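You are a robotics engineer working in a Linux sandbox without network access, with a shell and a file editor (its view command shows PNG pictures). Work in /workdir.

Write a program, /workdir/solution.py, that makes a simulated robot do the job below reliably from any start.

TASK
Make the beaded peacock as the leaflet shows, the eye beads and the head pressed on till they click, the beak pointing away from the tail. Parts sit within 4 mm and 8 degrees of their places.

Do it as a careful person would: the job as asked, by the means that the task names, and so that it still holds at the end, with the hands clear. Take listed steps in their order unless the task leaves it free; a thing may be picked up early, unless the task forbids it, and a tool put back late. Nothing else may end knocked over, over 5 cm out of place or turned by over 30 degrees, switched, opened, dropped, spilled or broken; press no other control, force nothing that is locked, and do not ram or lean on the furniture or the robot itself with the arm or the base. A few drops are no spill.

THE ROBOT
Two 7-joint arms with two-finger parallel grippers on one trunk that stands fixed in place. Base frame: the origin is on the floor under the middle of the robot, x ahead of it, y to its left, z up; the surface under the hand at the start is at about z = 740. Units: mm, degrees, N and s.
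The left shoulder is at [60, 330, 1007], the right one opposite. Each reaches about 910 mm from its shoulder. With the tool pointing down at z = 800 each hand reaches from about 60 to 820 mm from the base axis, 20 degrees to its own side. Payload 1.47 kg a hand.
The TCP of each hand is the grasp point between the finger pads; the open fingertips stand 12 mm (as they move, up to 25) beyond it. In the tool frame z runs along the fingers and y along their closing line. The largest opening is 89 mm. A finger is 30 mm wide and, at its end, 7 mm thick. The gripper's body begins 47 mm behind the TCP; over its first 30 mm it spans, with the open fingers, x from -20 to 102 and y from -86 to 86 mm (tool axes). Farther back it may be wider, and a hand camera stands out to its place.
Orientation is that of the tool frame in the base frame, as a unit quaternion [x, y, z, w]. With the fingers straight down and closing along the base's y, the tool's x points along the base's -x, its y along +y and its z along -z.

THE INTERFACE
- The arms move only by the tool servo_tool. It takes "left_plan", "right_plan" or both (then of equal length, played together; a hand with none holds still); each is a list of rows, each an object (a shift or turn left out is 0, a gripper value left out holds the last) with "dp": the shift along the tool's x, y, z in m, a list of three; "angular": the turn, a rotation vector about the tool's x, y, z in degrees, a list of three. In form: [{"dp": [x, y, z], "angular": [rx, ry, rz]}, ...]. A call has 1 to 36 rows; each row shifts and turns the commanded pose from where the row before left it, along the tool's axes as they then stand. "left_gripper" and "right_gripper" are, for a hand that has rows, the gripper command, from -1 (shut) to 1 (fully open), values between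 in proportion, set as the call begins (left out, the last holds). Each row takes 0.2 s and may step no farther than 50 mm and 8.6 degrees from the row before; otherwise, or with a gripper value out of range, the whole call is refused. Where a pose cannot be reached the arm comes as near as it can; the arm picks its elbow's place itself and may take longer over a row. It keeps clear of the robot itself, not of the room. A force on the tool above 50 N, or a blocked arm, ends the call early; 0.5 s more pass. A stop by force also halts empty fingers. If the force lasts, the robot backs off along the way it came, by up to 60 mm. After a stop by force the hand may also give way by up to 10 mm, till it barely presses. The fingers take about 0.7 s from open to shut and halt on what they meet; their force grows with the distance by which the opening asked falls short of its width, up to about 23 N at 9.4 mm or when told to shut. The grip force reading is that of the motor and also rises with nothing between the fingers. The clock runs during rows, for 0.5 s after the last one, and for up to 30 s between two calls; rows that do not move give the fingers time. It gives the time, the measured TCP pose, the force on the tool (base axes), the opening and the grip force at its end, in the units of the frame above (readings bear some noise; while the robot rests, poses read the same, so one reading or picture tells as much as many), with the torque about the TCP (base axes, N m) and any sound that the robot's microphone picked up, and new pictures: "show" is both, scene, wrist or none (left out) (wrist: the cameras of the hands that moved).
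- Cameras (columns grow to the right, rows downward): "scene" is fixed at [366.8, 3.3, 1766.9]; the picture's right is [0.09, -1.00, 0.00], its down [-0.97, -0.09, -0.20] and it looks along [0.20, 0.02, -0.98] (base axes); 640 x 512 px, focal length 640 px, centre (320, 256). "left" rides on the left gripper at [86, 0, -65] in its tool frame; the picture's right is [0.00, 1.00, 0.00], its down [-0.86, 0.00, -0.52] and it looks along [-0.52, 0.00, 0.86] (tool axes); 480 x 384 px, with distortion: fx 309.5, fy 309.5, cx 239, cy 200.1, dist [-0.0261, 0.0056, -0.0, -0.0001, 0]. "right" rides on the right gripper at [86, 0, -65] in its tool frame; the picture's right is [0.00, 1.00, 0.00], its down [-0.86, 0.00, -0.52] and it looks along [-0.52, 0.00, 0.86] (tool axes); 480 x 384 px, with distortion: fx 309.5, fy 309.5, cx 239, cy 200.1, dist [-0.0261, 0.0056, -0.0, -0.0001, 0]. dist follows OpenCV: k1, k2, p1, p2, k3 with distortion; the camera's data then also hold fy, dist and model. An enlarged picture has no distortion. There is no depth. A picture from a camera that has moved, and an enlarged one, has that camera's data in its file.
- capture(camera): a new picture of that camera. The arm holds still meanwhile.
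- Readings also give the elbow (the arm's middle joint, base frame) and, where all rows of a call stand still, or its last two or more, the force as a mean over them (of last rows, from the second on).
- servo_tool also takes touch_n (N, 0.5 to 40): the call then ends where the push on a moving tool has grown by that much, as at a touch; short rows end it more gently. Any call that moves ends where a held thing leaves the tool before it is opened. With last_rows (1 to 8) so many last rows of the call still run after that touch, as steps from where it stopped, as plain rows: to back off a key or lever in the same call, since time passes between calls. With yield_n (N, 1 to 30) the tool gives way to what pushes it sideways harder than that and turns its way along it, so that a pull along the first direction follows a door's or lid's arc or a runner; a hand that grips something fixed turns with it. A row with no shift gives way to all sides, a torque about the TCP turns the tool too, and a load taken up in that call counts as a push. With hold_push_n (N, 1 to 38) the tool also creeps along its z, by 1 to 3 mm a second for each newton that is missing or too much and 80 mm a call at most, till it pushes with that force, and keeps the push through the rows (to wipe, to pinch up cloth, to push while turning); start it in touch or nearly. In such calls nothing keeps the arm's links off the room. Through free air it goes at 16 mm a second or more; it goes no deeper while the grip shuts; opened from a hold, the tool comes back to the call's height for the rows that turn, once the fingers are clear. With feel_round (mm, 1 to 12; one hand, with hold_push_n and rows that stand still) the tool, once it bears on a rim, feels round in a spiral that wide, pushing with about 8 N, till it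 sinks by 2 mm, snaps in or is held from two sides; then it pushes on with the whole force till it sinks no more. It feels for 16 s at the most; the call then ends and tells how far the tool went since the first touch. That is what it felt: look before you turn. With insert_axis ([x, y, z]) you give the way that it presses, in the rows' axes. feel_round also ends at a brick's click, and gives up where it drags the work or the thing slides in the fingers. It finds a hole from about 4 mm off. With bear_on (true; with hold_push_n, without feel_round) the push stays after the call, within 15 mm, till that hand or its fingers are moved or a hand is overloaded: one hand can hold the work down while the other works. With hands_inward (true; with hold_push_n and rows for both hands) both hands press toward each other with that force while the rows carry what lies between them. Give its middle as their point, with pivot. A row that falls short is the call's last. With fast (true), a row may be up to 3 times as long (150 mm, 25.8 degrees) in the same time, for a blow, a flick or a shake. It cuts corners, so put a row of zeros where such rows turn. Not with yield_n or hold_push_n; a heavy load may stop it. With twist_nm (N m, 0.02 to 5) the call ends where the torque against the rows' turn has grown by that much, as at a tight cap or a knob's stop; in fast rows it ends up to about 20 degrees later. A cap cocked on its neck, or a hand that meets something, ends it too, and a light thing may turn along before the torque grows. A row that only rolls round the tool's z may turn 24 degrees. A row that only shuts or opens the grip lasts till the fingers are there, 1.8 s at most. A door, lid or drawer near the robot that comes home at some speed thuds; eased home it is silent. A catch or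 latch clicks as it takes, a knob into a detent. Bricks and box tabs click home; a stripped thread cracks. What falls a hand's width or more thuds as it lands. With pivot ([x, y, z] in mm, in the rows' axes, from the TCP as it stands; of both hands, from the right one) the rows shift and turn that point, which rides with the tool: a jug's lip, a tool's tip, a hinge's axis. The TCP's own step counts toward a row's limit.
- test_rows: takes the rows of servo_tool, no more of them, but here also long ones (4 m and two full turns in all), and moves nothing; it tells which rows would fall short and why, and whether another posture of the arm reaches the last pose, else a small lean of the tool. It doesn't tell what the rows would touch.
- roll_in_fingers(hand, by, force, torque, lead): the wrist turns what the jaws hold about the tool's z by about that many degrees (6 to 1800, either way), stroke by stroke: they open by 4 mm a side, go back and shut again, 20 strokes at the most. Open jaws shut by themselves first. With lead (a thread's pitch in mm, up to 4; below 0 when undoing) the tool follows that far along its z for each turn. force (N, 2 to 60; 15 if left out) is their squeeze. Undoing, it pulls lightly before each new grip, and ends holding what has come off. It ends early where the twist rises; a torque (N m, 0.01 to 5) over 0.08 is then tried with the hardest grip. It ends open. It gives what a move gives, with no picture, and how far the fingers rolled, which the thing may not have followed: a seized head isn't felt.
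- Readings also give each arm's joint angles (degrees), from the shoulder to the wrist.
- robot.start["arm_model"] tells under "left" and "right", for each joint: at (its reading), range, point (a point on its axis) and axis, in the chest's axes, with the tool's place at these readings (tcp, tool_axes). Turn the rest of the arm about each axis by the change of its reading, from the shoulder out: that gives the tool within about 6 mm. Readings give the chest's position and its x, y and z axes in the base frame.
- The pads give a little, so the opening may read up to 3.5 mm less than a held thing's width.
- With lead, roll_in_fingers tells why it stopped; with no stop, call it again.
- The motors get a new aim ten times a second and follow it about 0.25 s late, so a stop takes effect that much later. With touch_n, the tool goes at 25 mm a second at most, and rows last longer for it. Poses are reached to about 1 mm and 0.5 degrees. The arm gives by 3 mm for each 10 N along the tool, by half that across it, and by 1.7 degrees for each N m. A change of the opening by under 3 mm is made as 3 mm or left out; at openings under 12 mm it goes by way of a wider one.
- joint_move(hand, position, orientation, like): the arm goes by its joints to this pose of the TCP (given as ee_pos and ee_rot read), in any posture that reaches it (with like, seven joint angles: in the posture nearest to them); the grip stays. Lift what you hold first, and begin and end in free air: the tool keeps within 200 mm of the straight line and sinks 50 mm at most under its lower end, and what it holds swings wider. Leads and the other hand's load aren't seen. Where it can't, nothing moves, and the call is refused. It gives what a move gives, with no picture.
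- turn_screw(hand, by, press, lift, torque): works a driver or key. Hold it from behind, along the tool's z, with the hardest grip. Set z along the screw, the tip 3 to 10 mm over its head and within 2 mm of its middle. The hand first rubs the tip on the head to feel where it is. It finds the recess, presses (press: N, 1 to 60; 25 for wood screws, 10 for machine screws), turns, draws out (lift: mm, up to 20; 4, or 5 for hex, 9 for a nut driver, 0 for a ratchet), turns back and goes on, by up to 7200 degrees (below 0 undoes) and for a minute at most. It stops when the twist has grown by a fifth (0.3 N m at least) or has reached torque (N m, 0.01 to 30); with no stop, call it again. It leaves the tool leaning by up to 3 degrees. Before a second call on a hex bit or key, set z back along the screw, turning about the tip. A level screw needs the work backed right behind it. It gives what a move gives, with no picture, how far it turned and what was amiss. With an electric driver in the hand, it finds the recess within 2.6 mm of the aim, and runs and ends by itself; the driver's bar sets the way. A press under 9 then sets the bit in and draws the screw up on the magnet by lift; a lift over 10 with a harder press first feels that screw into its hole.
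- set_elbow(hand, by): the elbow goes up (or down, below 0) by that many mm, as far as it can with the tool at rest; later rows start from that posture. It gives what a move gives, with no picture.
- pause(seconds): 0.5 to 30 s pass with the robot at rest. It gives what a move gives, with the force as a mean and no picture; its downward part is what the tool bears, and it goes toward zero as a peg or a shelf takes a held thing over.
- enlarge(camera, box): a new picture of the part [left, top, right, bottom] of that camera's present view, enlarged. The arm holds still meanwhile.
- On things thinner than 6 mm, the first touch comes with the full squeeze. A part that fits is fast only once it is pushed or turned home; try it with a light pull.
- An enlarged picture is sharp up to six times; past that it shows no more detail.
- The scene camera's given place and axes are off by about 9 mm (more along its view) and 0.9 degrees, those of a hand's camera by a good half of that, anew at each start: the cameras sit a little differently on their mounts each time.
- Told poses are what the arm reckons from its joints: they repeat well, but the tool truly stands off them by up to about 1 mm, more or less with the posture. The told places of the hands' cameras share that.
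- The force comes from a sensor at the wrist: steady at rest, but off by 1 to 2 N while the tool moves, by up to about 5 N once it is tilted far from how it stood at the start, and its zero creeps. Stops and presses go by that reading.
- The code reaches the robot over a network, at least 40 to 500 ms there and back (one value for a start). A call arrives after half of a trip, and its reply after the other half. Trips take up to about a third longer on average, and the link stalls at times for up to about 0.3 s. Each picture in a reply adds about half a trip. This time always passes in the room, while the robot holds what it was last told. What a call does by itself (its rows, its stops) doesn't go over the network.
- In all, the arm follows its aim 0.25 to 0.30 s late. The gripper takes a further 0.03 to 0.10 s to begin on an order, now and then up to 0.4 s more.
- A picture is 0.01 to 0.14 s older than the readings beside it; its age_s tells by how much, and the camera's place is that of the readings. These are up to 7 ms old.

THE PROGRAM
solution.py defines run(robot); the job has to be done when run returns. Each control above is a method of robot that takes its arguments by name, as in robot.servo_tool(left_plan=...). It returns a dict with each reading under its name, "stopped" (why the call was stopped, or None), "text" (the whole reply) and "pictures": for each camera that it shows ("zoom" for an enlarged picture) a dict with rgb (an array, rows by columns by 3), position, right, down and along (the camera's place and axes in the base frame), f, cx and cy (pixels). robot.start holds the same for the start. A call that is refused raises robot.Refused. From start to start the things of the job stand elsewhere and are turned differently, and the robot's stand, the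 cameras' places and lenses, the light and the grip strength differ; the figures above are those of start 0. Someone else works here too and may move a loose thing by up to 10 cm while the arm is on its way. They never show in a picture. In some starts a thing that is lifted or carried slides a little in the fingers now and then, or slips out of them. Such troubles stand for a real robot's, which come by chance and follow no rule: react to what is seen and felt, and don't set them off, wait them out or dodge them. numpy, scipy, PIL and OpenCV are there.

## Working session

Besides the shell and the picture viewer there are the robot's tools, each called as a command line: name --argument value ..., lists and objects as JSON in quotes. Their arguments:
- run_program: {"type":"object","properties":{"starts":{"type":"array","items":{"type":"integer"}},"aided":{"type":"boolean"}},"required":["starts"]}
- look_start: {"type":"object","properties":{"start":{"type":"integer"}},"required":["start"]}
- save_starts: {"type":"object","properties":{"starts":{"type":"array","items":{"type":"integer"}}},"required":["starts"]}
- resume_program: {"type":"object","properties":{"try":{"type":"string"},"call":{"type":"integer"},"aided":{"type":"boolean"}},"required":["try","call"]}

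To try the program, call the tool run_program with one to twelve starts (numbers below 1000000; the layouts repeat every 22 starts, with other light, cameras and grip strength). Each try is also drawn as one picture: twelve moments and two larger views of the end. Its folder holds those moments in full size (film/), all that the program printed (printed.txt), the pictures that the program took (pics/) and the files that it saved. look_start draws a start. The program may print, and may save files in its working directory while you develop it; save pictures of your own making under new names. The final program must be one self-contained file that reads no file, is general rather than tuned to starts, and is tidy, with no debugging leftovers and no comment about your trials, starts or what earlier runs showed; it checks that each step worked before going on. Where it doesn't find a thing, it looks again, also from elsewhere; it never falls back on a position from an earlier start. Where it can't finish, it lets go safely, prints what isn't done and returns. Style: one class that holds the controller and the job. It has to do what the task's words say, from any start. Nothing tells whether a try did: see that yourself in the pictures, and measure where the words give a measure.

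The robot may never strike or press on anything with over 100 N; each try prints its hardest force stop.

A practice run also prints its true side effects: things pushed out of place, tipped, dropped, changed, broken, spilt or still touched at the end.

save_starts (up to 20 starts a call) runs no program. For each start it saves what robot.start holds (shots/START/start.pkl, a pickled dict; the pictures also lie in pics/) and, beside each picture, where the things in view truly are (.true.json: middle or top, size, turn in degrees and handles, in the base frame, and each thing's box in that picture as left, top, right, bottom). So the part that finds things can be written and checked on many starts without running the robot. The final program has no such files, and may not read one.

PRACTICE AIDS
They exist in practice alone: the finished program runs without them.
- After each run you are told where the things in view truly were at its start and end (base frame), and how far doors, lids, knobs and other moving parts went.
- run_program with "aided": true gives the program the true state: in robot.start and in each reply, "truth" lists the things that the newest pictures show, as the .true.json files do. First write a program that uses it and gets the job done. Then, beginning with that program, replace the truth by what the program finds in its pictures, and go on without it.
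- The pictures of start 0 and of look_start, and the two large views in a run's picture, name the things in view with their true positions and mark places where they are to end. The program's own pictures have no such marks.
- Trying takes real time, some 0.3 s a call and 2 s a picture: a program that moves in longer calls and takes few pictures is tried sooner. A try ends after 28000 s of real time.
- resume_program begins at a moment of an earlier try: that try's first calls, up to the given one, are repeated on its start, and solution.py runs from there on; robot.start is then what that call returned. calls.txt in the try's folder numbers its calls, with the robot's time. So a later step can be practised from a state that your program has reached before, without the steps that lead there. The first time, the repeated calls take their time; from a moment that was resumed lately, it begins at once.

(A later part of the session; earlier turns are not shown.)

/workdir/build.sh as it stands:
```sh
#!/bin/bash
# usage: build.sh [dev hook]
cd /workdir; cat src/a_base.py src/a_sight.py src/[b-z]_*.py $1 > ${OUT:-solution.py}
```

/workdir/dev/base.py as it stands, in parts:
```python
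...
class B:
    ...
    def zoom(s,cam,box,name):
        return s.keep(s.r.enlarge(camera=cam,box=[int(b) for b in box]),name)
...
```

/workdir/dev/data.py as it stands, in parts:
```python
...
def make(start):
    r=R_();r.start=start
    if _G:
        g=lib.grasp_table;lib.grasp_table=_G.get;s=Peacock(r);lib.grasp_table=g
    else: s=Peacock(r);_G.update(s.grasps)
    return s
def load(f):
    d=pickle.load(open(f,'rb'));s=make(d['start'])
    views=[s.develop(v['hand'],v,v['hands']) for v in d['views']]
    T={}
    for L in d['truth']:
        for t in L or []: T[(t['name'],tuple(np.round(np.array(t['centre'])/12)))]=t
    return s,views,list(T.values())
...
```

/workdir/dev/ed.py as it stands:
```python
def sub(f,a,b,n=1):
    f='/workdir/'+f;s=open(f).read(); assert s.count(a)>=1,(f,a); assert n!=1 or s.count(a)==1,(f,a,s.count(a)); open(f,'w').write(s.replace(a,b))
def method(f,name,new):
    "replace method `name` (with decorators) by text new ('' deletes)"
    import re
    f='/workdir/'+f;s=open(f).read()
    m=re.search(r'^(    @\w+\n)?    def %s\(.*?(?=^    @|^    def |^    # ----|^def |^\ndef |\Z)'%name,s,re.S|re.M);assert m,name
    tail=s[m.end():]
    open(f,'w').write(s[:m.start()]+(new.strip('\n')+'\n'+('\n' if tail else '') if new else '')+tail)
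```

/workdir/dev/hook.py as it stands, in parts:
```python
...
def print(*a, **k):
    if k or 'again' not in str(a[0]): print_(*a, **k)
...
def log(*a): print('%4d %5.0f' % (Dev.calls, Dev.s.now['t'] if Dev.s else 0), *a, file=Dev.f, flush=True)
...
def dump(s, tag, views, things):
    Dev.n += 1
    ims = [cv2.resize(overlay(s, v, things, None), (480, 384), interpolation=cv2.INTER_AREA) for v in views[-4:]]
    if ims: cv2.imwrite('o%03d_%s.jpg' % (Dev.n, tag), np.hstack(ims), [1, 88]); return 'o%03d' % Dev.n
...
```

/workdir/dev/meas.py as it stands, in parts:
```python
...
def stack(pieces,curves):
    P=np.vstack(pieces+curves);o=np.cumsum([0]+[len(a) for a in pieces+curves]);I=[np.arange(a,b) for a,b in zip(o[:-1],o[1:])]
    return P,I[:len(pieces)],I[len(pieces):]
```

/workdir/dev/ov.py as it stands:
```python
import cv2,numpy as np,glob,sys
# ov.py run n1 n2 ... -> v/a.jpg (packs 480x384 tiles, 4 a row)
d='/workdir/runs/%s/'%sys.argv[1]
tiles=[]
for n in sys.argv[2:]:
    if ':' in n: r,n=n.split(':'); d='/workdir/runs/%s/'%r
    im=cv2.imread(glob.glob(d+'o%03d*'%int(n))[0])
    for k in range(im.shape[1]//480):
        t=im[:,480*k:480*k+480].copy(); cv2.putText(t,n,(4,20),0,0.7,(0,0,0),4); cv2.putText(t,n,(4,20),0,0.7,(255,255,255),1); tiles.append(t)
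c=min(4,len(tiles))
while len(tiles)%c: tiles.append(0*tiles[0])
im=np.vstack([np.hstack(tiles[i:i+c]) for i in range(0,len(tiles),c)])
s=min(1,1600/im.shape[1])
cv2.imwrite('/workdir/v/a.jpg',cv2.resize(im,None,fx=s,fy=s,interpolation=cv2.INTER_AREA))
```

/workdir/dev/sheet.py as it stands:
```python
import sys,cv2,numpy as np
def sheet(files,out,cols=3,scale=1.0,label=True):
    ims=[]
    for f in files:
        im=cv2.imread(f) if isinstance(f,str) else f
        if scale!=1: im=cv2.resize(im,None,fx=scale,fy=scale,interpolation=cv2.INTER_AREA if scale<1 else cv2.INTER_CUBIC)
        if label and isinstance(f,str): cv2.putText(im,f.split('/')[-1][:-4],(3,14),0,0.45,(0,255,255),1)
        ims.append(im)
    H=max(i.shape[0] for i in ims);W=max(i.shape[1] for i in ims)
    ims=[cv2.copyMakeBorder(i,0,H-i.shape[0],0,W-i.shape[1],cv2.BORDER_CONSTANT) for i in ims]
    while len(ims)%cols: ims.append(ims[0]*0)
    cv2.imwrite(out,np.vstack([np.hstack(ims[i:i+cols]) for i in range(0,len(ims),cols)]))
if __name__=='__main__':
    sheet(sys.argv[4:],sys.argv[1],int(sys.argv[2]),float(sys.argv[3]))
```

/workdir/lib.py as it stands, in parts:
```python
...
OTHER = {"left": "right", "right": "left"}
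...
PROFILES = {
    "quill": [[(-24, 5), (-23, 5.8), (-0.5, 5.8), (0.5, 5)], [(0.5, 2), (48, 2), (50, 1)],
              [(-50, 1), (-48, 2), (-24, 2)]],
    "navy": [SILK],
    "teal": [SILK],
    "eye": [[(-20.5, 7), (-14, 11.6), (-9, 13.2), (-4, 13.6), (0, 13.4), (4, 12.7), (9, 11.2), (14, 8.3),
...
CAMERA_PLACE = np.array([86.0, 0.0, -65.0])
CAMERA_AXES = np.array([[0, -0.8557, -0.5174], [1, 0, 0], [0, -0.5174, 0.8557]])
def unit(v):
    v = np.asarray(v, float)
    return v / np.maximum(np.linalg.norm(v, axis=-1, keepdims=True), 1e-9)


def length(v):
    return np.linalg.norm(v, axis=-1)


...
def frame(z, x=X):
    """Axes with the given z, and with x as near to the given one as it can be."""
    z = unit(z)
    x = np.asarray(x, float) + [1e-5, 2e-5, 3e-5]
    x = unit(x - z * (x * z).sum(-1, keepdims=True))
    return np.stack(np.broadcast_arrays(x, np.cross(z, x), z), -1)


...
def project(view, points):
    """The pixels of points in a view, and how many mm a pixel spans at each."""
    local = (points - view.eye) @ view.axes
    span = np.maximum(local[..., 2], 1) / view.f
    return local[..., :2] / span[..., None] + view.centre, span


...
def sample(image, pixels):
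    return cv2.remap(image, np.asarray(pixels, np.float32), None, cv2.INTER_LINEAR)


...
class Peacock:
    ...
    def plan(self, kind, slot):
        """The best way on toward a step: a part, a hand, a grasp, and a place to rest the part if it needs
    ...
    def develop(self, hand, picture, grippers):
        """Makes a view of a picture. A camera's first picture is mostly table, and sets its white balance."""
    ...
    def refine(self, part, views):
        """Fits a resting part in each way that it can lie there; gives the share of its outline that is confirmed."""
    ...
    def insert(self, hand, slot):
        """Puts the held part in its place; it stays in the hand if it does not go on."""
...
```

View /workdir/v/a.jpg

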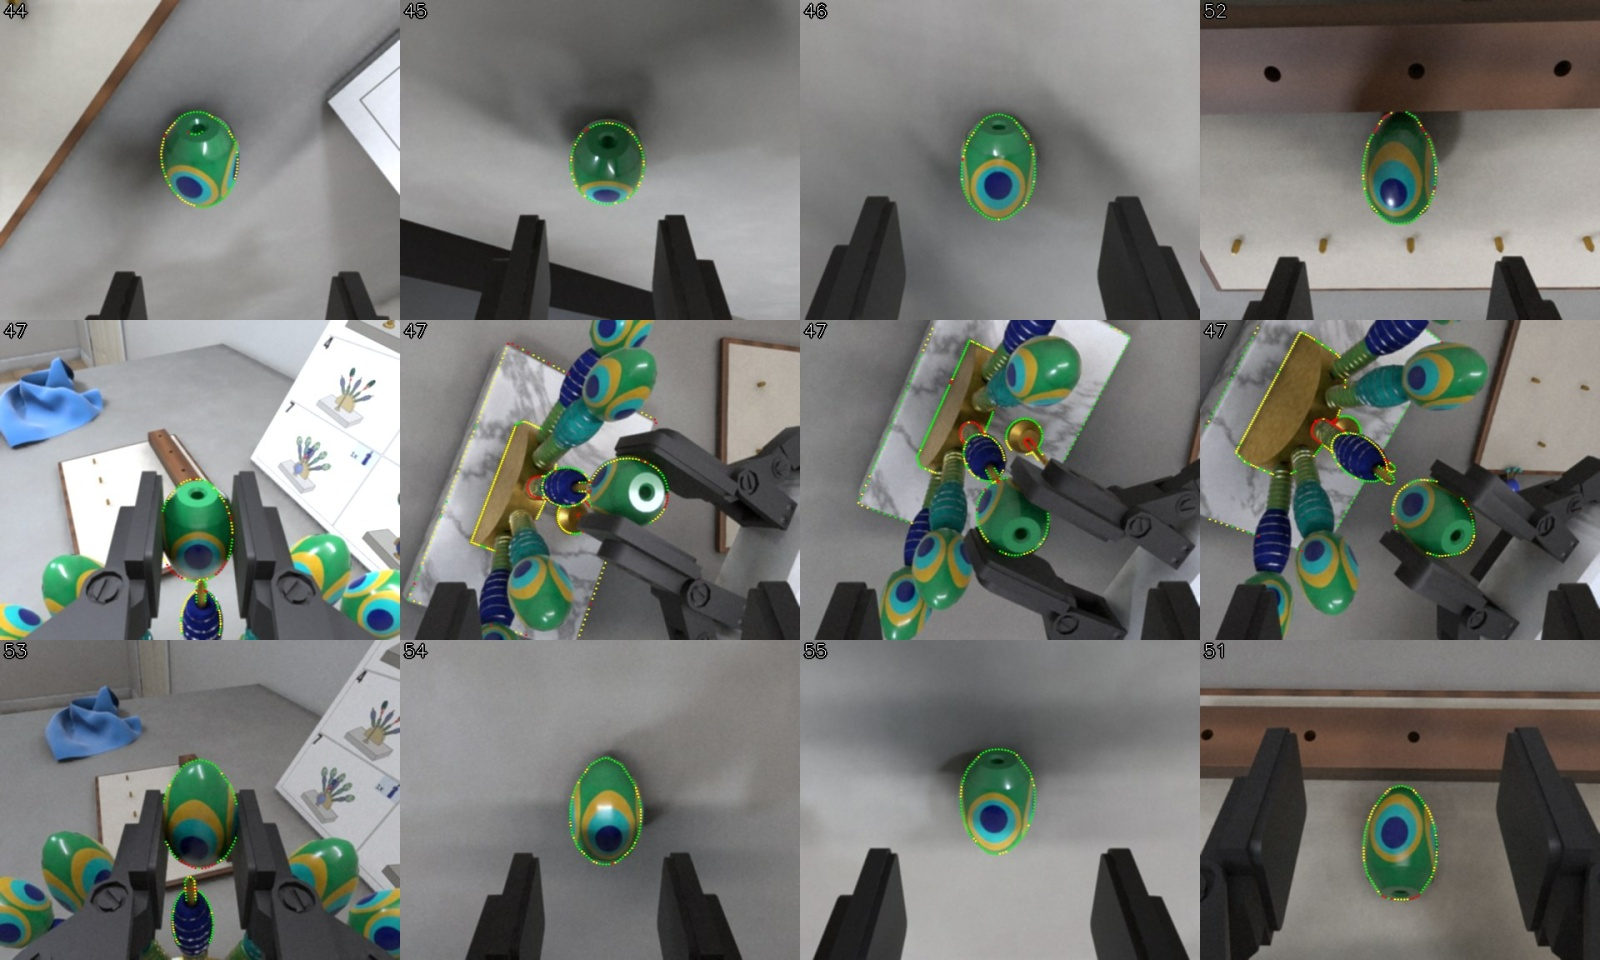

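```bash
cd /workdir && ls runs/020_start21/pics | head -8; ls runs/020_start21/pics | wc -l; cat runs/020_start21/pics/$(ls runs/020_start21/pics | grep json | sed -n 40p); echo; cat dev/data.py; for s in 1 4; do echo "## $s"; awk '/inspect/{exit} {print}' runs/020_start$s/log.txt | grep -e SETBACK -e 'check eye' -e 'plan eye' -e 'sight.*o0[3-9]' -e TRAVEL -e surveyed | awk '$1>440' | cut -c1-250; done
```

```text
000_left.json
000_left.png
000_right.json
000_right.png
000_scene.json
000_scene.png
010_zoom.json
010_zoom.png
1404
{"position": [429.0, -39.0, 1140.0], "right": [0.9971, -0.0039, -0.0754], "down": [-0.0037, -1.0, 0.0028], "along": [-0.0754, -0.0026, -0.9971], "f": 302.8, "cx": 238.8, "cy": 199.7, "age_s": 0.025}
import sys,pickle,glob,time;sys.path[:0]=['/workdir','/workdir/dev']
from lib import *
import lib
from sheet import sheet
np.set_printoptions(precision=1,suppress=True,linewidth=200)
cv2.setNumThreads(1)
KIND={'navy':'navy','teal':'teal','eye bead board':None,'quill board':None,'eye bead':'eye','body':'body','head':'head','quill':'quill','plinth':'plinth'}
def kind_of(n): return next((v for k,v in KIND.items() if k in n),None)
class R_:
    class Refused(Exception): pass
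_G={}
def make(start):
    r=R_();r.start=start
    if _G:
        g=lib.grasp_table;lib.grasp_table=_G.get;s=Peacock(r);lib.grasp_table=g
    else: s=Peacock(r);_G.update(s.grasps)
    return s
def load(f):
    d=pickle.load(open(f,'rb'));s=make(d['start'])
    views=[s.develop(v['hand'],v,v['hands']) for v in d['views']]
    T={}
    for L in d['truth']:
        for t in L or []: T[(t['name'],tuple(np.round(np.array(t['centre'])/12)))]=t
    return s,views,list(T.values())
def draw(s,v,things,k=1,box=None):
    im=np.clip(v.image*130,0,255).astype(np.uint8)[...,::-1];im=cv2.resize(im,None,fx=k,fy=k,interpolation=cv2.INTER_CUBIC)
    w=s.obstacles(things);w.balls=np.vstack([w.balls[w.balls[:,3]>1]]+[placed(FILLING[t.kind],t.p,t.R) for t in things if t.kind in FILLING]);w.boxes=[b for b in w.boxes if b[3][2]<50]+v.blocks
    for t in things:
        P,ways,off,noise,st=s.edges_of(v,t,w,1.2)
        for a,o,n,q in zip(project(v,P)[0],off,noise,st):
            cv2.circle(im,tuple(np.round(((a+.5)*k-.5)*16).astype(int)),10,(0,255,0) if q>0 and abs(o)<2.5*n else (0,255,255) if q>0 else (0,0,255),-1,cv2.LINE_AA,4)
    if box is not None:
        c=((project(v,box[0])[0]+.5)*k).astype(int);im=cv2.getRectSubPix(im,(box[1],box[1]),(float(c[0]),float(c[1])))
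    return im
yaw=lambda R:np.degrees(np.arctan2(R[1,0],R[0,0])).round(1)
def calibrated(f):
    s,views,T=load(f'/workdir/runs/017_start{f}/survey.pkl');strips=views[:4]+views[7:11]
    s.plinth=s.find_plinth(strips);s.expect(s.plinth,(10,10,.3),(.1,.1,8));s.fit(views,[s.plinth],(14,10,6,3,2,1.5,1),True)
    return s,views,strips,T
## 1
 460   834 == plan eye 4 right cost 2.0 [733.9, -244.3, 762.6] up 0.96 slant 15 h -3 w 27.2 gc 0.4 None cpu 2
 468   854 check eye moved [1.0, -0.7, -0.4] agree 0.26 of 73 o034
 468   854 SETBACK eye 4 the eye is no longer there
 490   890 surveyed ([616.6, -7.0, 740.9], -63.3, 'agree 0.89') missing [] [('body', 539, -410, 761), ('eye', 597, -198, 763), ('eye', 756, -328, 753), ('eye', 589, 710, 752), ('eye', 639, -307, 763), ('head', 603, -248, 758)]
 490   890 == plan eye 4 right cost 2.4 [639.5, -307.3, 762.6] up -0.06 slant 90 h -3 w 27.2 gc 0.4 None cpu 1
 494   900 check eye moved [-0.8, -0.2, 0.0] agree 0.85 of 84 o035
 511   938 TRAVEL FAILED left [530.9, -174.5, 1123.9] at [527.0, -173.1, 1139.0] q [55.6, 32.2, -1.4, 53.3, -23.7, 77.1, -33.4] want [56.3, 31.5, -3.0, 57.1, -23.1, 73.7, -33.1] None
 511   938 TRAVEL FAILED left [464.8, 8.9, 917.3] at [527.0, -173.1, 1139.0] q [55.6, 32.2, -1.4, 53.3, -23.7, 77.1, -33.4] want [60.9, 10.6, -3.3, 145.8, -126.5, 71.7, -146.9] None
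 520   959 sight grip [-0.7, -0.3, 0.1] [-0.2, -0.2, 1.1] mouth [-0.1, -1.1, -1.9] plinth [-1.2, -0.3, -0.1] doubt 0.79 [([38, 20, 16, 17], [61, 27, 28, 23]), ([25, 107, 74, 64], [32, 160, 104, 87]), ([13, 17, 12, 19], [13, 21, 18, 27])] o036
 538   979 == plan eye 1 right cost 2.5 [755.7, -328.1, 753.4] up 0.00 slant 90 h -3 w 27.2 gc 0.4 None cpu 2
 545   994 check eye moved [0.0, -0.2, -0.2] agree 0.83 of 86 o038
 561  1023 sight grip [1.2, -0.3, -0.6] [0.4, -1.1, 0.1] mouth [1.9, 0.8, -0.4] plinth [0.4, 0.8, -0.1] doubt 0.83 [([23, 48, 33, 34], [61, 55, 44, 52]), ([30, 60, 45, 17], [41, 115, 84, 44]), ([0, 101, 155, 129], [0, 157, 190, 156])] o039
 578  1042 == plan eye 3 left cost 5.1 [589.0, 710.3, 751.6] up -0.12 slant 90 h -3 w 27.2 gc 0.4 None cpu 3
 586  1062 check eye moved [-0.9, -0.7, 0.1] agree 0.21 of 87 o041
 586  1062 SETBACK eye 3 the eye is no longer there
 608  1101 surveyed ([616.7, -7.1, 740.7], -63.2, 'agree 0.88') missing [] [('body', 538, -410, 761), ('eye', 597, -198, 763), ('eye', 735, -242, 760), ('head', 603, -248, 758)]
 608  1101 == plan eye 3 right cost 3.7 [734.6, -241.8, 760.3] up 0.89 slant 30 h -3 w 27.2 gc 0.7 None cpu 3
 613  1114 check eye moved [2.7, -1.7, -4.4] agree 0.76 of 75 o042
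 613  1114 SETBACK eye 3 the eye needs another grasp
 613  1114 == plan eye 3 right cost 4.1 [737.3, -243.5, 755.9] up 0.98 slant 0 h -3 w 27.2 gc 0.9 None cpu 3
 617  1122 check eye moved [-1.1, -0.2, 0.0] agree 0.53 of 80 o043
 633  1156 sight grip [0.0, 0.0, 0.0] [0.0, 0.0, 0.0] mouth [-0.9, 0.2, -0.3] plinth [-0.9, 0.1, -0.4] doubt 1.24 [([27, 6, 1, 5], [65, 54, 36, 69]), ([68, 82, 77, 30], [109, 146, 139, 47]), ([205, 34, 43, 6], [248, 44, 64, 21])] o044
 633  1156 SETBACK eye 3 the eye is not to be seen in the fingers
 646  1178 sight grip [0.0, 0.0, 0.0] [0.0, 0.0, 0.0] mouth [-0.1, 0.8, -0.3] plinth [-0.1, 0.7, -0.3] doubt 2.60 [([21, 0, 0, 2], [51, 13, 0, 31]), ([53, 112, 112, 123], [115, 158, 152, 165]), ([179, 21, 37, 8], [256, 40, 52, 24])] o045
 646  1178 SETBACK eye 3 the eye is not to be seen in the fingers
 659  1199 sight grip [0.0, 0.0, 0.0] [0.0, 0.0, 0.0] mouth [-0.2, 0.2, -0.1] plinth [-0.2, 0.2, -0.1] doubt 1.38 [([36, 3, 1, 0], [62, 53, 19, 27]), ([53, 103, 106, 127], [115, 159, 153, 165]), ([177, 22, 37, 14], [257, 40, 52, 32])] o046
 659  1199 SETBACK eye 3 the eye is not to be seen in the fingers
 670  1220 check eye moved [0.9, 2.6, -0.2] agree 0.58 of 81 o047
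 670  1220 == plan eye 3 right cost 1.9 [441.5, 2.8, 760.4] up 1.00 slant 15 h -3 w 27.2 gc 0.4 None cpu 4
 674  1228 check eye moved [0.1, 0.6, -0.3] agree 0.58 of 77 o048
 689  1255 sight grip [0.0, 0.0, 0.0] [0.0, 0.0, 0.0] mouth [0.1, -0.8, -0.0] plinth [0.2, -0.7, -0.0] doubt 1.61 [([24, 5, 1, 9], [66, 41, 22, 55]), ([80, 124, 104, 92], [107, 162, 147, 143]), ([182, 14, 28, 36], [227, 32, 44, 51])] o049
 689  1255 SETBACK eye 3 the eye is not to be seen in the fingers
 703  1278 sight grip [0.0, 0.0, 0.0] [0.0, 0.0, 0.0] mouth [-0.3, 0.3, -0.1] plinth [-0.3, 0.2, -0.1] doubt 1.44 [([16, 9, 5, 10], [71, 42, 23, 57]), ([73, 114, 102, 94], [108, 164, 146, 143]), ([179, 12, 30, 36], [222, 33, 47, 50])] o050
 703  1278 SETBACK eye 3 the eye is not to be seen in the fingers
 717  1303 sight grip [0.0, 0.0, 0.0] [0.0, 0.0, 0.0] mouth [0.1, -0.1, -0.1] plinth [0.1, -0.2, -0.1] doubt 1.81 [([18, 8, 4, 13], [68, 41, 22, 56]), ([75, 118, 106, 92], [109, 164, 147, 144]), ([180, 15, 30, 36], [221, 34, 46, 52])] o051
 717  1303 SETBACK eye 3 the eye is not to be seen in the fingers
 728  1322 check eye moved [-3.6, 4.6, -3.2] agree 0.77 of 79 o052
 728  1322 == plan eye 3 right cost 1.9 [437.3, 4.9, 757.3] up 0.96 slant 15 h -3 w 27.2 gc 0.4 None cpu 3
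 732  1330 check eye moved [-2.5, -1.3, -1.3] agree 0.72 of 76 o053
 732  1330 SETBACK eye 3 the eye needs another grasp
 732  1330 == plan eye 3 right cost 2.9 [434.8, 3.6, 756.0] up 0.99 slant 15 h -3 w 27.2 gc 0.4 None cpu 3
 735  1338 check eye moved [-0.2, -0.3, -0.3] agree 0.08 of 74 o054
 735  1338 SETBACK eye 3 the eye is no longer there
 756  1372 surveyed ([616.3, -6.8, 739.9], -63.3, 'agree 0.89') missing [] [('body', 539, -411, 761), ('eye', 436, 3, 754), ('eye', 597, -198, 763), ('head', 603, -248, 758)]
 756  1372 == plan eye 3 left cost 3.0 [436.3, 3.3, 753.8] up -0.05 slant 90 h -3 w 27.2 gc 0.4 None cpu 3
 762  1388 check eye moved [-0.1, 0.7, 0.8] agree 0.88 of 90 o055
 776  1414 sight grip [0.7, -0.7, 1.0] [0.2, -5.2, -1.7] mouth [0.4, 0.3, -0.6] plinth [-0.5, 0.2, -0.1] doubt 0.75 [([36, 32, 25, 32], [62, 55, 56, 52]), ([31, 45, 43, 21], [46, 80, 78, 63]), ([0, 164, 219, 186], [1, 252, 294, 269])] o056
 793  1433 == plan eye 2 right cost 8.7 [596.5, -198.4, 762.6] up -0.02 slant 60 h -3 w 27.2 gc 2.5 None cpu 6
 799  1449 check eye moved [-0.1, -0.3, 0.4] agree 0.91 of 76 o058
 814  1475 sight grip [-1.3, -0.7, 0.4] [-1.0, -1.9, -2.0] mouth [0.7, -1.3, -0.5] plinth [-0.6, -0.7, -0.1] doubt 0.70 [([28, 45, 49, 24], [56, 56, 65, 56]), ([0, 45, 94, 72], [22, 76, 136, 114]), ([1, 205, 125, 155], [39, 248, 149, 178])] o059
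 867  1558 sight grip [0.6, 0.6, 0.0] [-0.2, 5.5, 0.3] mouth [1.6, 0.5, 0.6] plinth [1.6, 0.5, 0.5] doubt 1.18 [([60, 41, 19, 18], [74, 66, 47, 38]), ([248, 130, 91, 110], [374, 166, 134, 145])] o062
 902  1626 sight grip [0.6, 0.6, -0.8] [0.1, 0.6, 0.1] mouth [-0.8, -0.1, 0.4] plinth [-0.7, -0.0, 0.4] doubt 0.43 [([9, 86, 71, 91], [50, 107, 99, 120]), ([226, 159, 118, 231], [300, 204, 180, 301])] o065
## 4
 444   783 sight grip [-0.4, -0.0, 0.2] [-0.2, -8.6, -0.2] mouth [-1.3, 0.9, -0.9] plinth [-0.9, 1.1, -0.0] doubt 0.67 [([42, 22, 23, 17], [62, 51, 23, 21]), ([35, 74, 86, 73], [44, 131, 121, 96]), ([10, 30, 4, 3], [10, 44, 10, 8])] o035
 444   783 SETBACK eye 4 the eye has shifted in the fingers
 460   810 sight grip [0.9, -0.1, 1.1] [0.1, 0.6, -0.9] mouth [-0.4, -0.7, -0.4] plinth [0.3, -0.3, 0.0] doubt 1.06 [([25, 30, 33, 34], [62, 47, 43, 54]), ([22, 86, 55, 83], [34, 115, 84, 137]), ([0, 69, 0, 18], [0, 88, 0, 33])] o036
 478   830 == plan eye 1 left cost 3.2 [617.3, 659.8, 753.7] up -0.05 slant 90 h -3 w 27.2 gc 0.4 None cpu 3
 484   846 TRAVEL FAILED left [617.7, 661.9, 819.9] at [616.3, 664.6, 819.3] q [-27.9, 42.4, -3.3, 81.3, -0.1, 54.2, 49.1] want [-28.3, 42.4, -2.4, 81.1, -0.8, 54.6, 49.7] None
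 484   846 SETBACK eye 1 the hand did not get there
 484   846 == plan eye 1 right cost 3.5 [747.7, -352.7, 753.3] up -0.10 slant 90 h -3 w 27.2 gc 0.4 None cpu 3
 491   860 check eye moved [0.8, 0.8, 0.0] agree 0.85 of 84 o038
 506   891 sight grip [1.5, -0.4, -1.0] [-0.4, 1.1, -1.5] mouth [2.0, -2.1, -0.4] plinth [0.6, -2.0, 0.2] doubt 0.75 [([37, 32, 34, 33], [64, 56, 57, 49]), ([27, 48, 39, 18], [42, 91, 81, 53]), ([0, 212, 190, 206], [0, 291, 235, 247])] o039
 523   909 == plan eye 3 left cost 2.9 [617.3, 659.8, 753.7] up -0.05 slant 90 h -3 w 27.2 gc 0.4 None cpu 3
 531   926 check eye moved [5.6, -0.0, 1.3] agree 0.13 of 89 o041
 531   926 SETBACK eye 3 the eye is no longer there
 553   962 surveyed ([592.0, -46.1, 740.7], -90.1, 'agree 0.88') missing [] [('eye', 635, 683, 754), ('body', 529, -374, 761), ('eye', 740, -259, 754), ('head', 572, -249, 758)]
 553   962 == plan eye 3 left cost 2.8 [635.4, 683.2, 753.6] up 0.00 slant 90 h -3 w 27.2 gc 0.4 None cpu 3
 559   979 check eye moved [1.1, -0.2, -0.1] agree 0.11 of 89 o042
 559   979 SETBACK eye 3 the eye is no longer there
 581  1013 surveyed ([592.0, -46.2, 740.7], -90.2, 'agree 0.88') missing [] [('body', 529, -375, 761), ('eye', 637, 668, 753), ('eye', 740, -260, 754), ('head', 572, -250, 758)]
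 581  1013 == plan eye 3 left cost 2.9 [636.7, 668.0, 753.2] up 0.00 slant 90 h -3 w 27.2 gc 0.4 None cpu 3
 587  1029 check eye moved [3.0, -3.6, -1.8] agree 0.22 of 89 o043
 587  1029 SETBACK eye 3 the eye is no longer there
 609  1064 surveyed ([592.1, -46.0, 740.7], -90.0, 'agree 0.88') missing [] [('body', 529, -375, 761), ('eye', 591, 717, 754), ('eye', 741, -259, 754), ('head', 573, -249, 758)]
 609  1064 == plan eye 3 left cost 2.8 [591.4, 716.6, 753.6] up -0.00 slant 90 h -3 w 27.2 gc 0.4 None cpu 3
 615  1081 check eye moved [7.1, -0.2, 2.2] agree 0.18 of 90 o044
 615  1081 SETBACK eye 3 the eye is no longer there
 637  1117 surveyed ([592.1, -46.3, 740.8], -90.1, 'agree 0.87') missing [] [('body', 529, -374, 761), ('eye', 591, 714, 753), ('eye', 741, -259, 754), ('head', 572, -249, 758)]
 637  1117 == plan eye 3 left cost 3.0 [590.8, 713.5, 753.3] up 0.02 slant 90 h -3 w 27.2 gc 0.4 None cpu 3
 643  1134 check eye moved [-3.0, -1.9, -2.1] agree 0.13 of 90 o045
 643  1134 SETBACK eye 3 the eye is no longer there
 665  1170 surveyed ([591.5, -46.0, 740.8], -90.1, 'agree 0.86') missing [] [('body', 529, -375, 761), ('eye', 740, -258, 754), ('eye', 701, -356, 763), ('head', 572, -249, 758)]
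 665  1170 == plan eye 3 right cost 3.3 [740.4, -258.4, 753.8] up 0.04 slant 90 h -3 w 27.2 gc 0.4 None cpu 3
 669  1182 check eye moved [-0.3, -1.4, 0.4] agree 0.80 of 88 o046
 685  1209 sight grip [-1.5, 0.7, 0.8] [0.3, 0.1, -0.4] mouth [0.4, -0.9, -0.6] plinth [0.1, -0.2, -0.2] doubt 0.70 [([59, 32, 34, 36], [75, 51, 49, 53]), ([89, 90, 15, 12], [129, 137, 42, 38]), ([0, 149, 98, 100], [0, 205, 172, 120])] o047
 701  1226 == plan eye 2 right cost 9.0 [700.6, -356.5, 762.6] up 0.01 slant 60 h -3 w 27.2 gc 3.0 None cpu 3
 709  1243 check eye moved [0.2, -0.4, -0.5] agree 0.75 of 80 o049
 724  1269 sight grip [2.0, -0.4, -1.5] [-0.5, 1.0, -1.4] mouth [-0.2, -3.0, -0.5] plinth [-0.3, -1.1, -0.0] doubt 0.68 [([42, 28, 51, 52], [59, 61, 61, 72]), ([8, 67, 41, 86], [37, 109, 79, 138]), ([7, 184, 187, 112], [57, 255, 271, 164])] o050
 755  1312 SETBACK eye 2 the eye did not click
 755  1312 == plan eye 2 right cost 1.2 [617.8, -49.1, 903.7] up 1.00 slant 15 h -3 w 27.2 gc 0.0 None cpu 3
 763  1328 check eye moved [5.2, 0.7, -0.1] agree 0.15 of 74 o051
 763  1328 SETBACK eye 2 the eye is no longer there
 784  1362 surveyed ([592.3, -46.0, 740.6], -90.1, 'agree 0.88') missing [] [('eye', 637, 682, 754), ('body', 529, -374, 761), ('head', 573, -249, 758)]
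 784  1362 == plan eye 2 left cost 4.4 [636.8, 682.5, 753.6] up -0.00 slant 90 h -3 w 27.2 gc 0.7 None cpu 3
 790  1377 check eye moved [0.9, -1.3, -1.4] agree 0.22 of 88 o052
 790  1377 SETBACK eye 2 the eye is no longer there
 812  1413 surveyed ([591.9, -45.9, 740.6], -90.1, 'agree 0.89') missing [] [('body', 529, -375, 761), ('eye', 663, 52, 754), ('head', 572, -249, 758)]
 812  1413 == no plan eye 2
 812  1413 comb plan eye [662.7, 51.6, 753.8] ('left', 'cost -1.5', 'draw', [41.2, -23.8, 0.0], 'off', [5.2, 11.6, 31.4], 'lean 30', 'open 41') cpu 1
 818  1431 check eye moved [1.1, -1.1, 0.9] agree 0.78 of 77 o053
 822  1444 SETBACK eye 2 the eye had to be drawn into the open
 844  1481 surveyed ([592.2, -45.9, 740.6], -90.1, 'agree 0.88') missing [] [('body', 529, -375, 761), ('eye', 676, 26, 754), ('head', 572, -249, 758)]
 844  1481 == no plan eye 2
 844  1481 comb plan eye [676.2, 26.1, 754.0] ('left', 'cost -5.3', 'draw', [14.0, -24.2, 0.0], 'off', [11.6, 8.0, 21.1], 'lean 0', 'open 45') cpu 1
 851  1504 check eye moved [0.3, -0.6, 0.3] agree 0.74 of 89 o054
 855  1515 SETBACK eye 2 the eye had to be drawn into the open
 877  1551 surveyed ([592.1, -45.5, 740.6], -90.1, 'agree 0.89') missing [] [('body', 529, -374, 761), ('eye', 684, 7, 754), ('head', 572, -249, 758)]
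 877  1551 == plan eye 2 right cost 10.7 [683.8, 6.6, 753.8] up -0.03 slant 75 h -3 w 27.2 gc 3.0 None cpu 6
 881  1568 check eye moved [-0.6, -0.7, 0.2] agree 0.90 of 69 o055
 881  1568 SETBACK eye 2 the eye needs another grasp
 881  1568 == plan eye 2 right cost 10.7 [683.2, 5.8, 753.9] up -0.30 slant 90 h -3 w 27.2 gc 3.0 None cpu 6
 886  1581 check eye moved [0.3, -0.3, 0.5] agree 0.88 of 69 o056
 903  1614 sight grip [-3.0, 0.5, 1.9] [-0.1, -3.0, -1.8] mouth [-2.4, -3.9, -0.1] plinth [-0.1, -1.4, 0.0] doubt 0.93 [([23, 28, 38, 33], [72, 65, 56, 62]), ([70, 42, 4, 21], [135, 73, 36, 25]), ([0, 171, 81, 43], [0, 244, 139, 48])] o057
 942  1671 SETBACK body None the body has left the fingers
 964  1708 surveyed ([592.5, -46.0, 740.7], -90.0, 'agree 0.87') missing [] [('body', 525, -375, 761), ('head', 573, -249, 759)]
 984  1747 sight grip [-0.6, -0.1, -0.9] [0.0, 0.7, 0.3] mouth [0.0, -1.4, -0.0] plinth [0.0, -1.6, -0.0] doubt 0.83 [([78, 46, 27, 40], [88, 65, 46, 69]), ([233, 204, 84, 145], [357, 252, 141, 160])] o061
1012  1797 sight grip [0.2, -0.2, 1.1] [0.7, -0.2, 0.4] mouth [-0.5, -1.0, -0.1] plinth [-0.5, -0.8, -0.1] doubt 0.48 [([70, 79], [127, 119]), ([46, 197], [55, 244])] o064
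```

```bash
cd /workdir && python3 dev/ov.py 020_start1 34 41 42 43 44 47 48 52 54 020_start4:41 42 55 56
```

```text
(no output)
```

View /workdir/v/a.jpg

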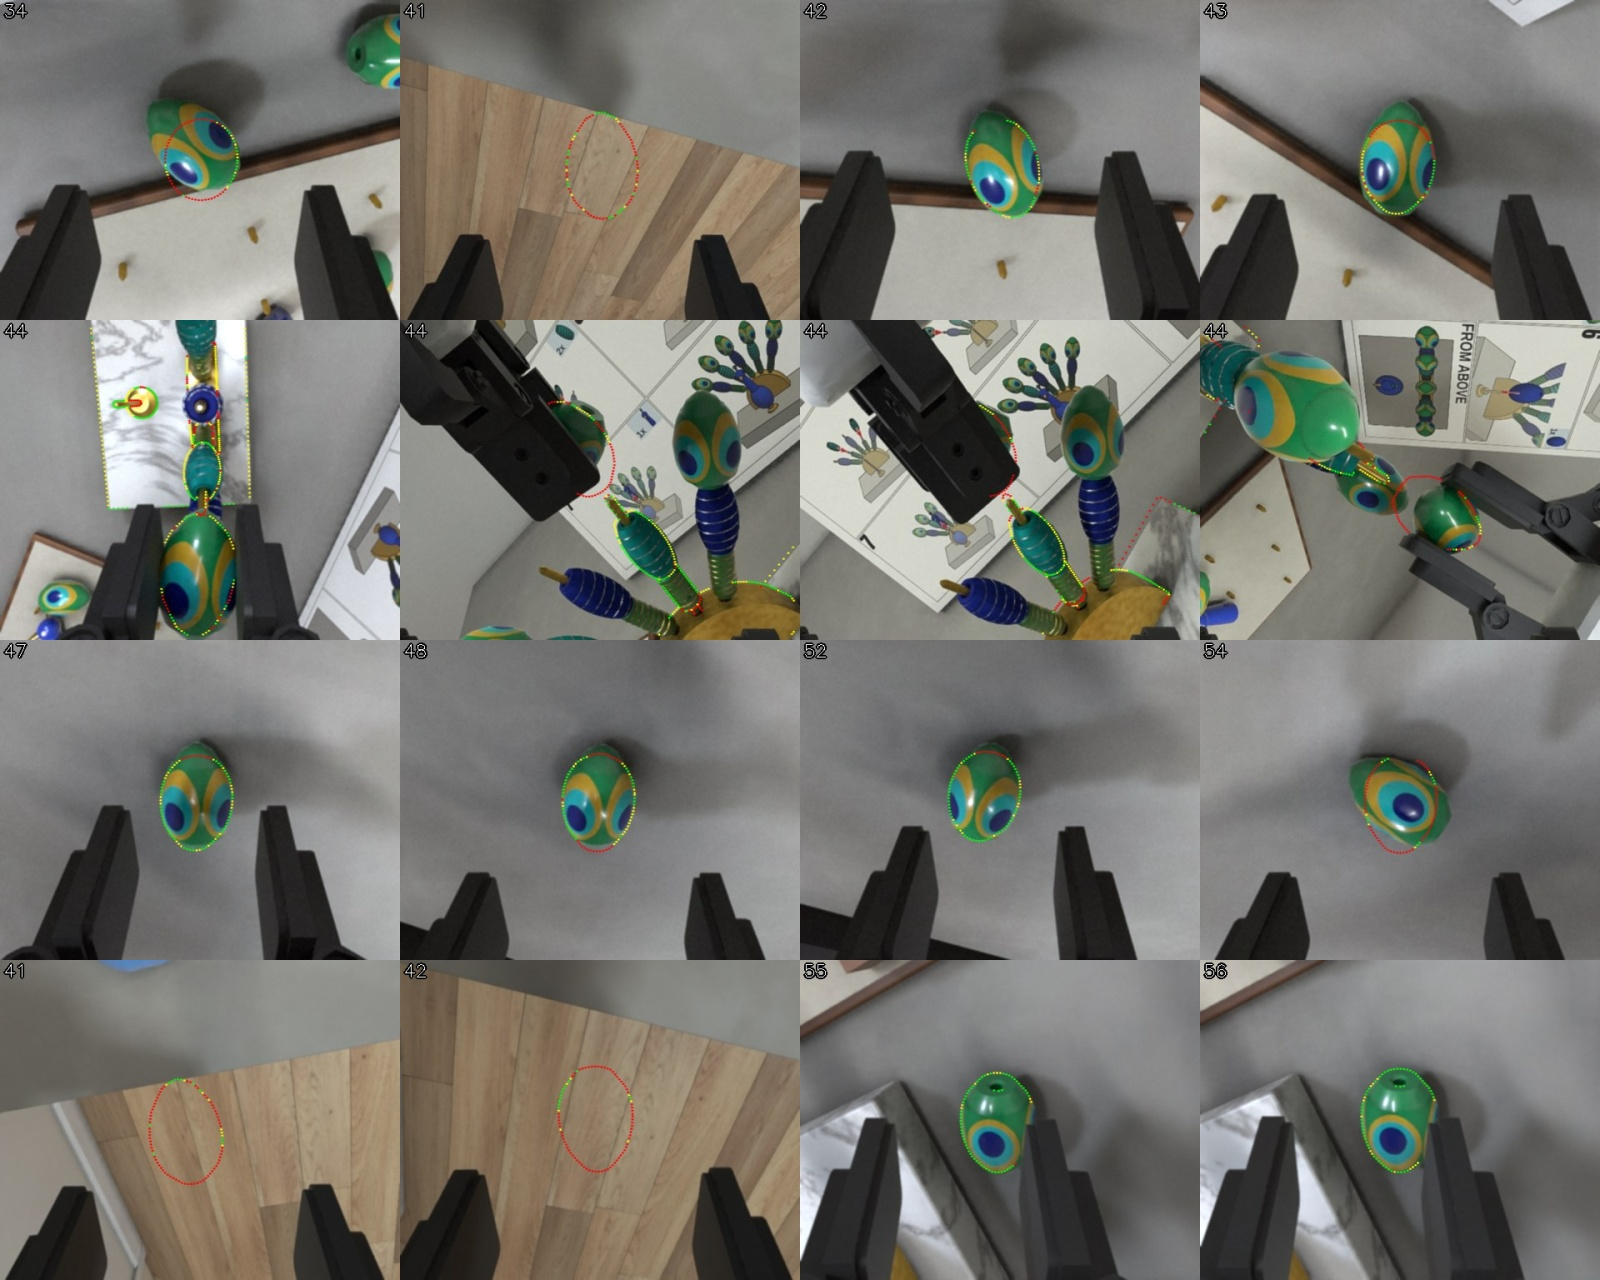

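```bash
cd /workdir && OUT=lib.py ./build.sh && cat > dev/replay.py <<'E'
"""Rebuilds views from a run's saved pictures (runs with dev/hook.py)."""
import sys,re,json;sys.path[:0]=['/workdir','/workdir/dev']
from data import *
_start=pickle.load(open('/workdir/shots/0/start.pkl','rb'))
def state(run,call):
    d='/workdir/runs/%s/'%run
    f=max(f for f in glob.glob(d+'state*.pkl') if int(f[-8:-4])<=call)
    s=make(_start); vars(s).update(pickle.load(open(f,'rb'))); return s
def view(s,run,call,hand,opening=50,other=None):
    f='/workdir/runs/%s/pics/%03d_zoom'%(run,call); j=json.load(open(f+'.json'))
    A=np.array([j['right'],j['down'],j['along']]).T; R=A@CAMERA_AXES.T; R=frame(R[:,2],R[:,0]); p=np.array(j['position'])-R@CAMERA_PLACE
    j['rgb']=cv2.imread(f+'.png')[...,::-1]
    h=s.arms[OTHER[hand]].home
    return s.develop(hand,j,{hand:(p,R,opening),OTHER[hand]:other or (h.p,h.R,50)})
def checks(run,kind):
    "(call, hand, planned position, agreement)"
    out=[]
    for l in open('/workdir/runs/%s/log.txt'%run):
        m=re.search(r'== plan (\w+) \w+ (left|right) cost [\d.]+ (\[.*?\])',l)
        if m: plan=m; fresh=True
        m=re.search(r'check (\w+) moved .* agree ([\d.]+)',l)
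        if m and m[1]==kind and fresh: out.append((int(l[:4]),plan[2],np.array(eval(plan[3])),float(m[2])))
        if m or 'comb' in l: fresh=False
    return out
E
cat > /tmp/t.py <<'E'
import sys;sys.path[:0]=['/workdir/dev']
from replay import *
H=np.arange(-20,20.1,0.25);A=np.arange(0,360,1.5)
prof=np.array(PROFILES['eye'][0]);r=np.interp(H,*prof.T);slope=np.gradient(r,H)
loc=np.stack([r[:,None]*np.cos(np.radians(A)),r[:,None]*np.sin(np.radians(A)),H[:,None]+0*A],-1)
nor=unit(np.stack([np.cos(np.radians(A))+0*H[:,None],np.sin(np.radians(A))+0*H[:,None],-slope[:,None]+0*A],-1))
tiles=[];data=[]
for run in sorted(glob.glob('/workdir/runs/020_start*')):
    run=run.split('/')[-1]
    for call,hand,p,ag in checks(run,'eye'):
        if ag<0.8: continue
        s=state(run,call);part=min(s.parts,key=lambda q:length(q.p-p))
        v=view(s,run,call,hand); a=s.refine(part,[v])
        P=part.p+loc@part.R.T;N=nor@part.R.T
        face=(unit(v.eye-P)*N).sum(-1)
        px=project(v,P)[0];im=sample(v.image,px);ok=(face>0.35)&(sample(v.clear,px)>128)
        t=np.clip(im*170,0,255).astype(np.uint8)[::-1,:,::-1]*ok[::-1,:,None]
        t=np.ascontiguousarray(t);cv2.putText(t,'%s %d %.2f'%(run[9:],call,a),(2,12),0,.4,(255,255,255));tiles.append(t)
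        data.append((im,ok,{k:sample(m,px) for k,m in v.maps.items()}))
pickle.dump(data,open('/tmp/tex.pkl','wb'))
while len(tiles)%6: tiles.append(0*tiles[0])
cv2.imwrite('/workdir/v/a.jpg',np.vstack([np.hstack(tiles[i:i+6]) for i in range(0,len(tiles),6)]));print(len(data))
E
python3 /tmp/t.py
```

```text
Traceback (most recent call last):
  File "/tmp/t.py", line 13, in <module>
    v=view(s,run,call,hand); a=s.refine(part,[v])
  File "/workdir/dev/replay.py", line 10, in view
    f='/workdir/runs/%s/pics/%03d_zoom'%(run,call); j=json.load(open(f+'.json'))
                                                                ~~~~^^^^^^^^^^^
FileNotFoundError: [Errno 2] No such file or directory: '/workdir/runs/020_start1/pics/494_zoom.json'
```

View /workdir/v/a.jpg

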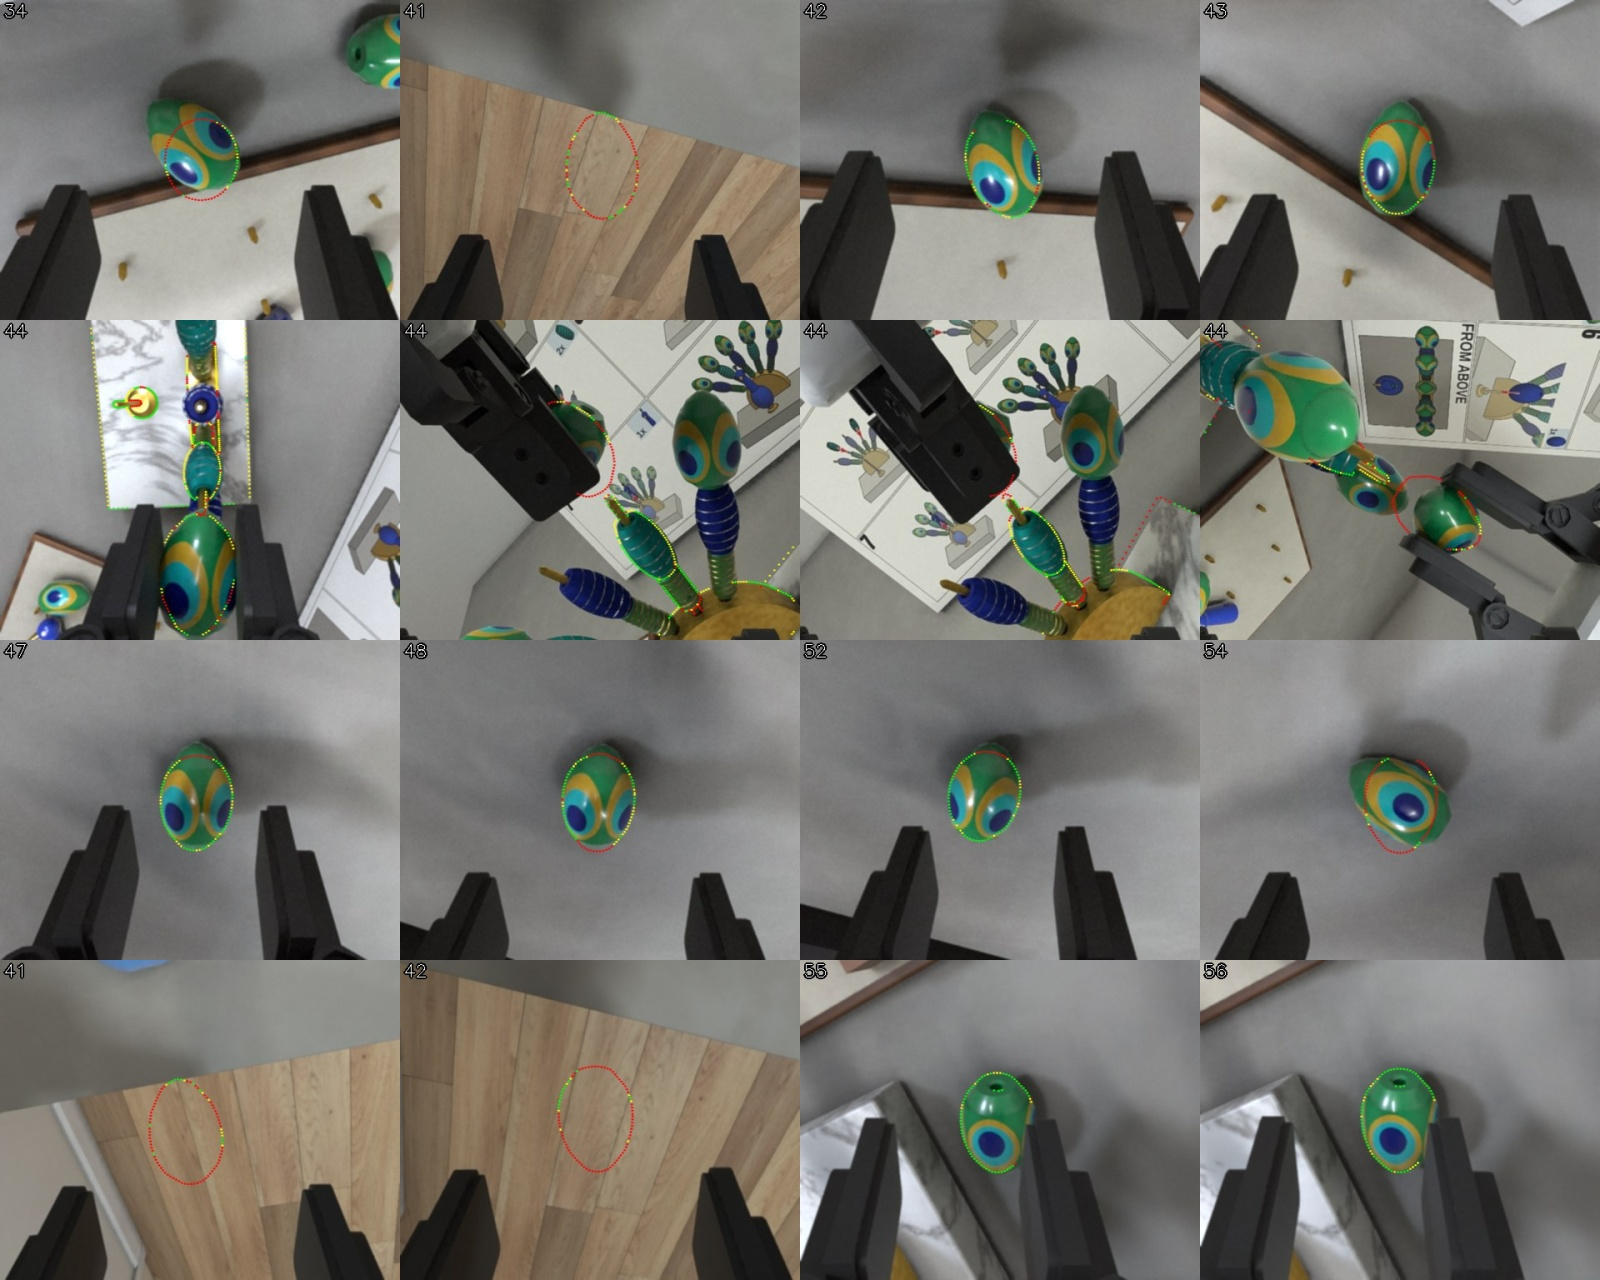

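```bash
cd /workdir && ls runs/020_start1/pics | grep png | sort -n | head -30 | tr '\n' ' '; echo; grep enlarge runs/020_start1/calls.txt | head -30 | cut -d' ' -f1 | tr '\n' ' '; echo; ls runs/020_start1/pics | grep -c zoom.png; grep -c enlarge runs/020_start1/calls.txt; grep -c REFUSED runs/020_start1/log.txt; tail -2 runs/020_start1/calls.txt; tail -1 runs/020_start1/log.txt | cut -c1-100; ls runs/020_start1/pics | grep png | sort -n | tail -3
```

```text
000_left.png 000_right.png 000_scene.png 012_zoom.png 014_zoom.png 016_zoom.png 019_zoom.png 025_zoom.png 028_zoom.png 035_zoom.png 037_zoom.png 040_zoom.png 044_zoom.png 046_zoom.png 051_zoom.png 054_zoom.png 056_zoom.png 063_zoom.png 069_zoom.png 073_zoom.png 077_zoom.png 083_zoom.png 089_zoom.png 093_zoom.png 096_zoom.png 104_zoom.png 113_zoom.png 116_zoom.png 118_zoom.png 125_zoom.png 
9 11 13 15 20 22 27 29 31 34 36 40 42 44 49 54 57 60 65 70 73 76 82 90 92 94 100 101 108 116 
340
340
1
1348 2491.3 s joint_move
1349 2493.1 s joint_move
1350  2493 end cpu 380 MB 1179 [('quill', 0)]
1416_zoom.png
1418_zoom.png
1420_zoom.png
```

```bash
cd /workdir && python3 - <<'E'
import sys;sys.path.insert(0,'dev')
from ed import *
sub('dev/replay.py',"""    f='/workdir/runs/%s/pics/%03d_zoom'%(run,call); j=""","""    f=pic_of(run,call); j=""")
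sub('dev/replay.py',"def view(","""def enlarges(run):
    d='/workdir/runs/%s/'%run
    refused=[int(l[:4]) for l in open(d+'log.txt') if 'REFUSED' in l]
    calls=[int(l.split()[0]) for l in open(d+'calls.txt') if 'enlarge' in l]
    for r in refused: calls=[c+(c>=r) for c in calls]
    return dict(zip(calls,sorted((f[:-4] for f in glob.glob(d+'pics/*zoom.png')),key=lambda f:int(f.split('/')[-1][:-5]))))
def pic_of(run,call): return enlarges(run)[call]
def view(""")
E
python3 /tmp/t.py
```

```text
31
```

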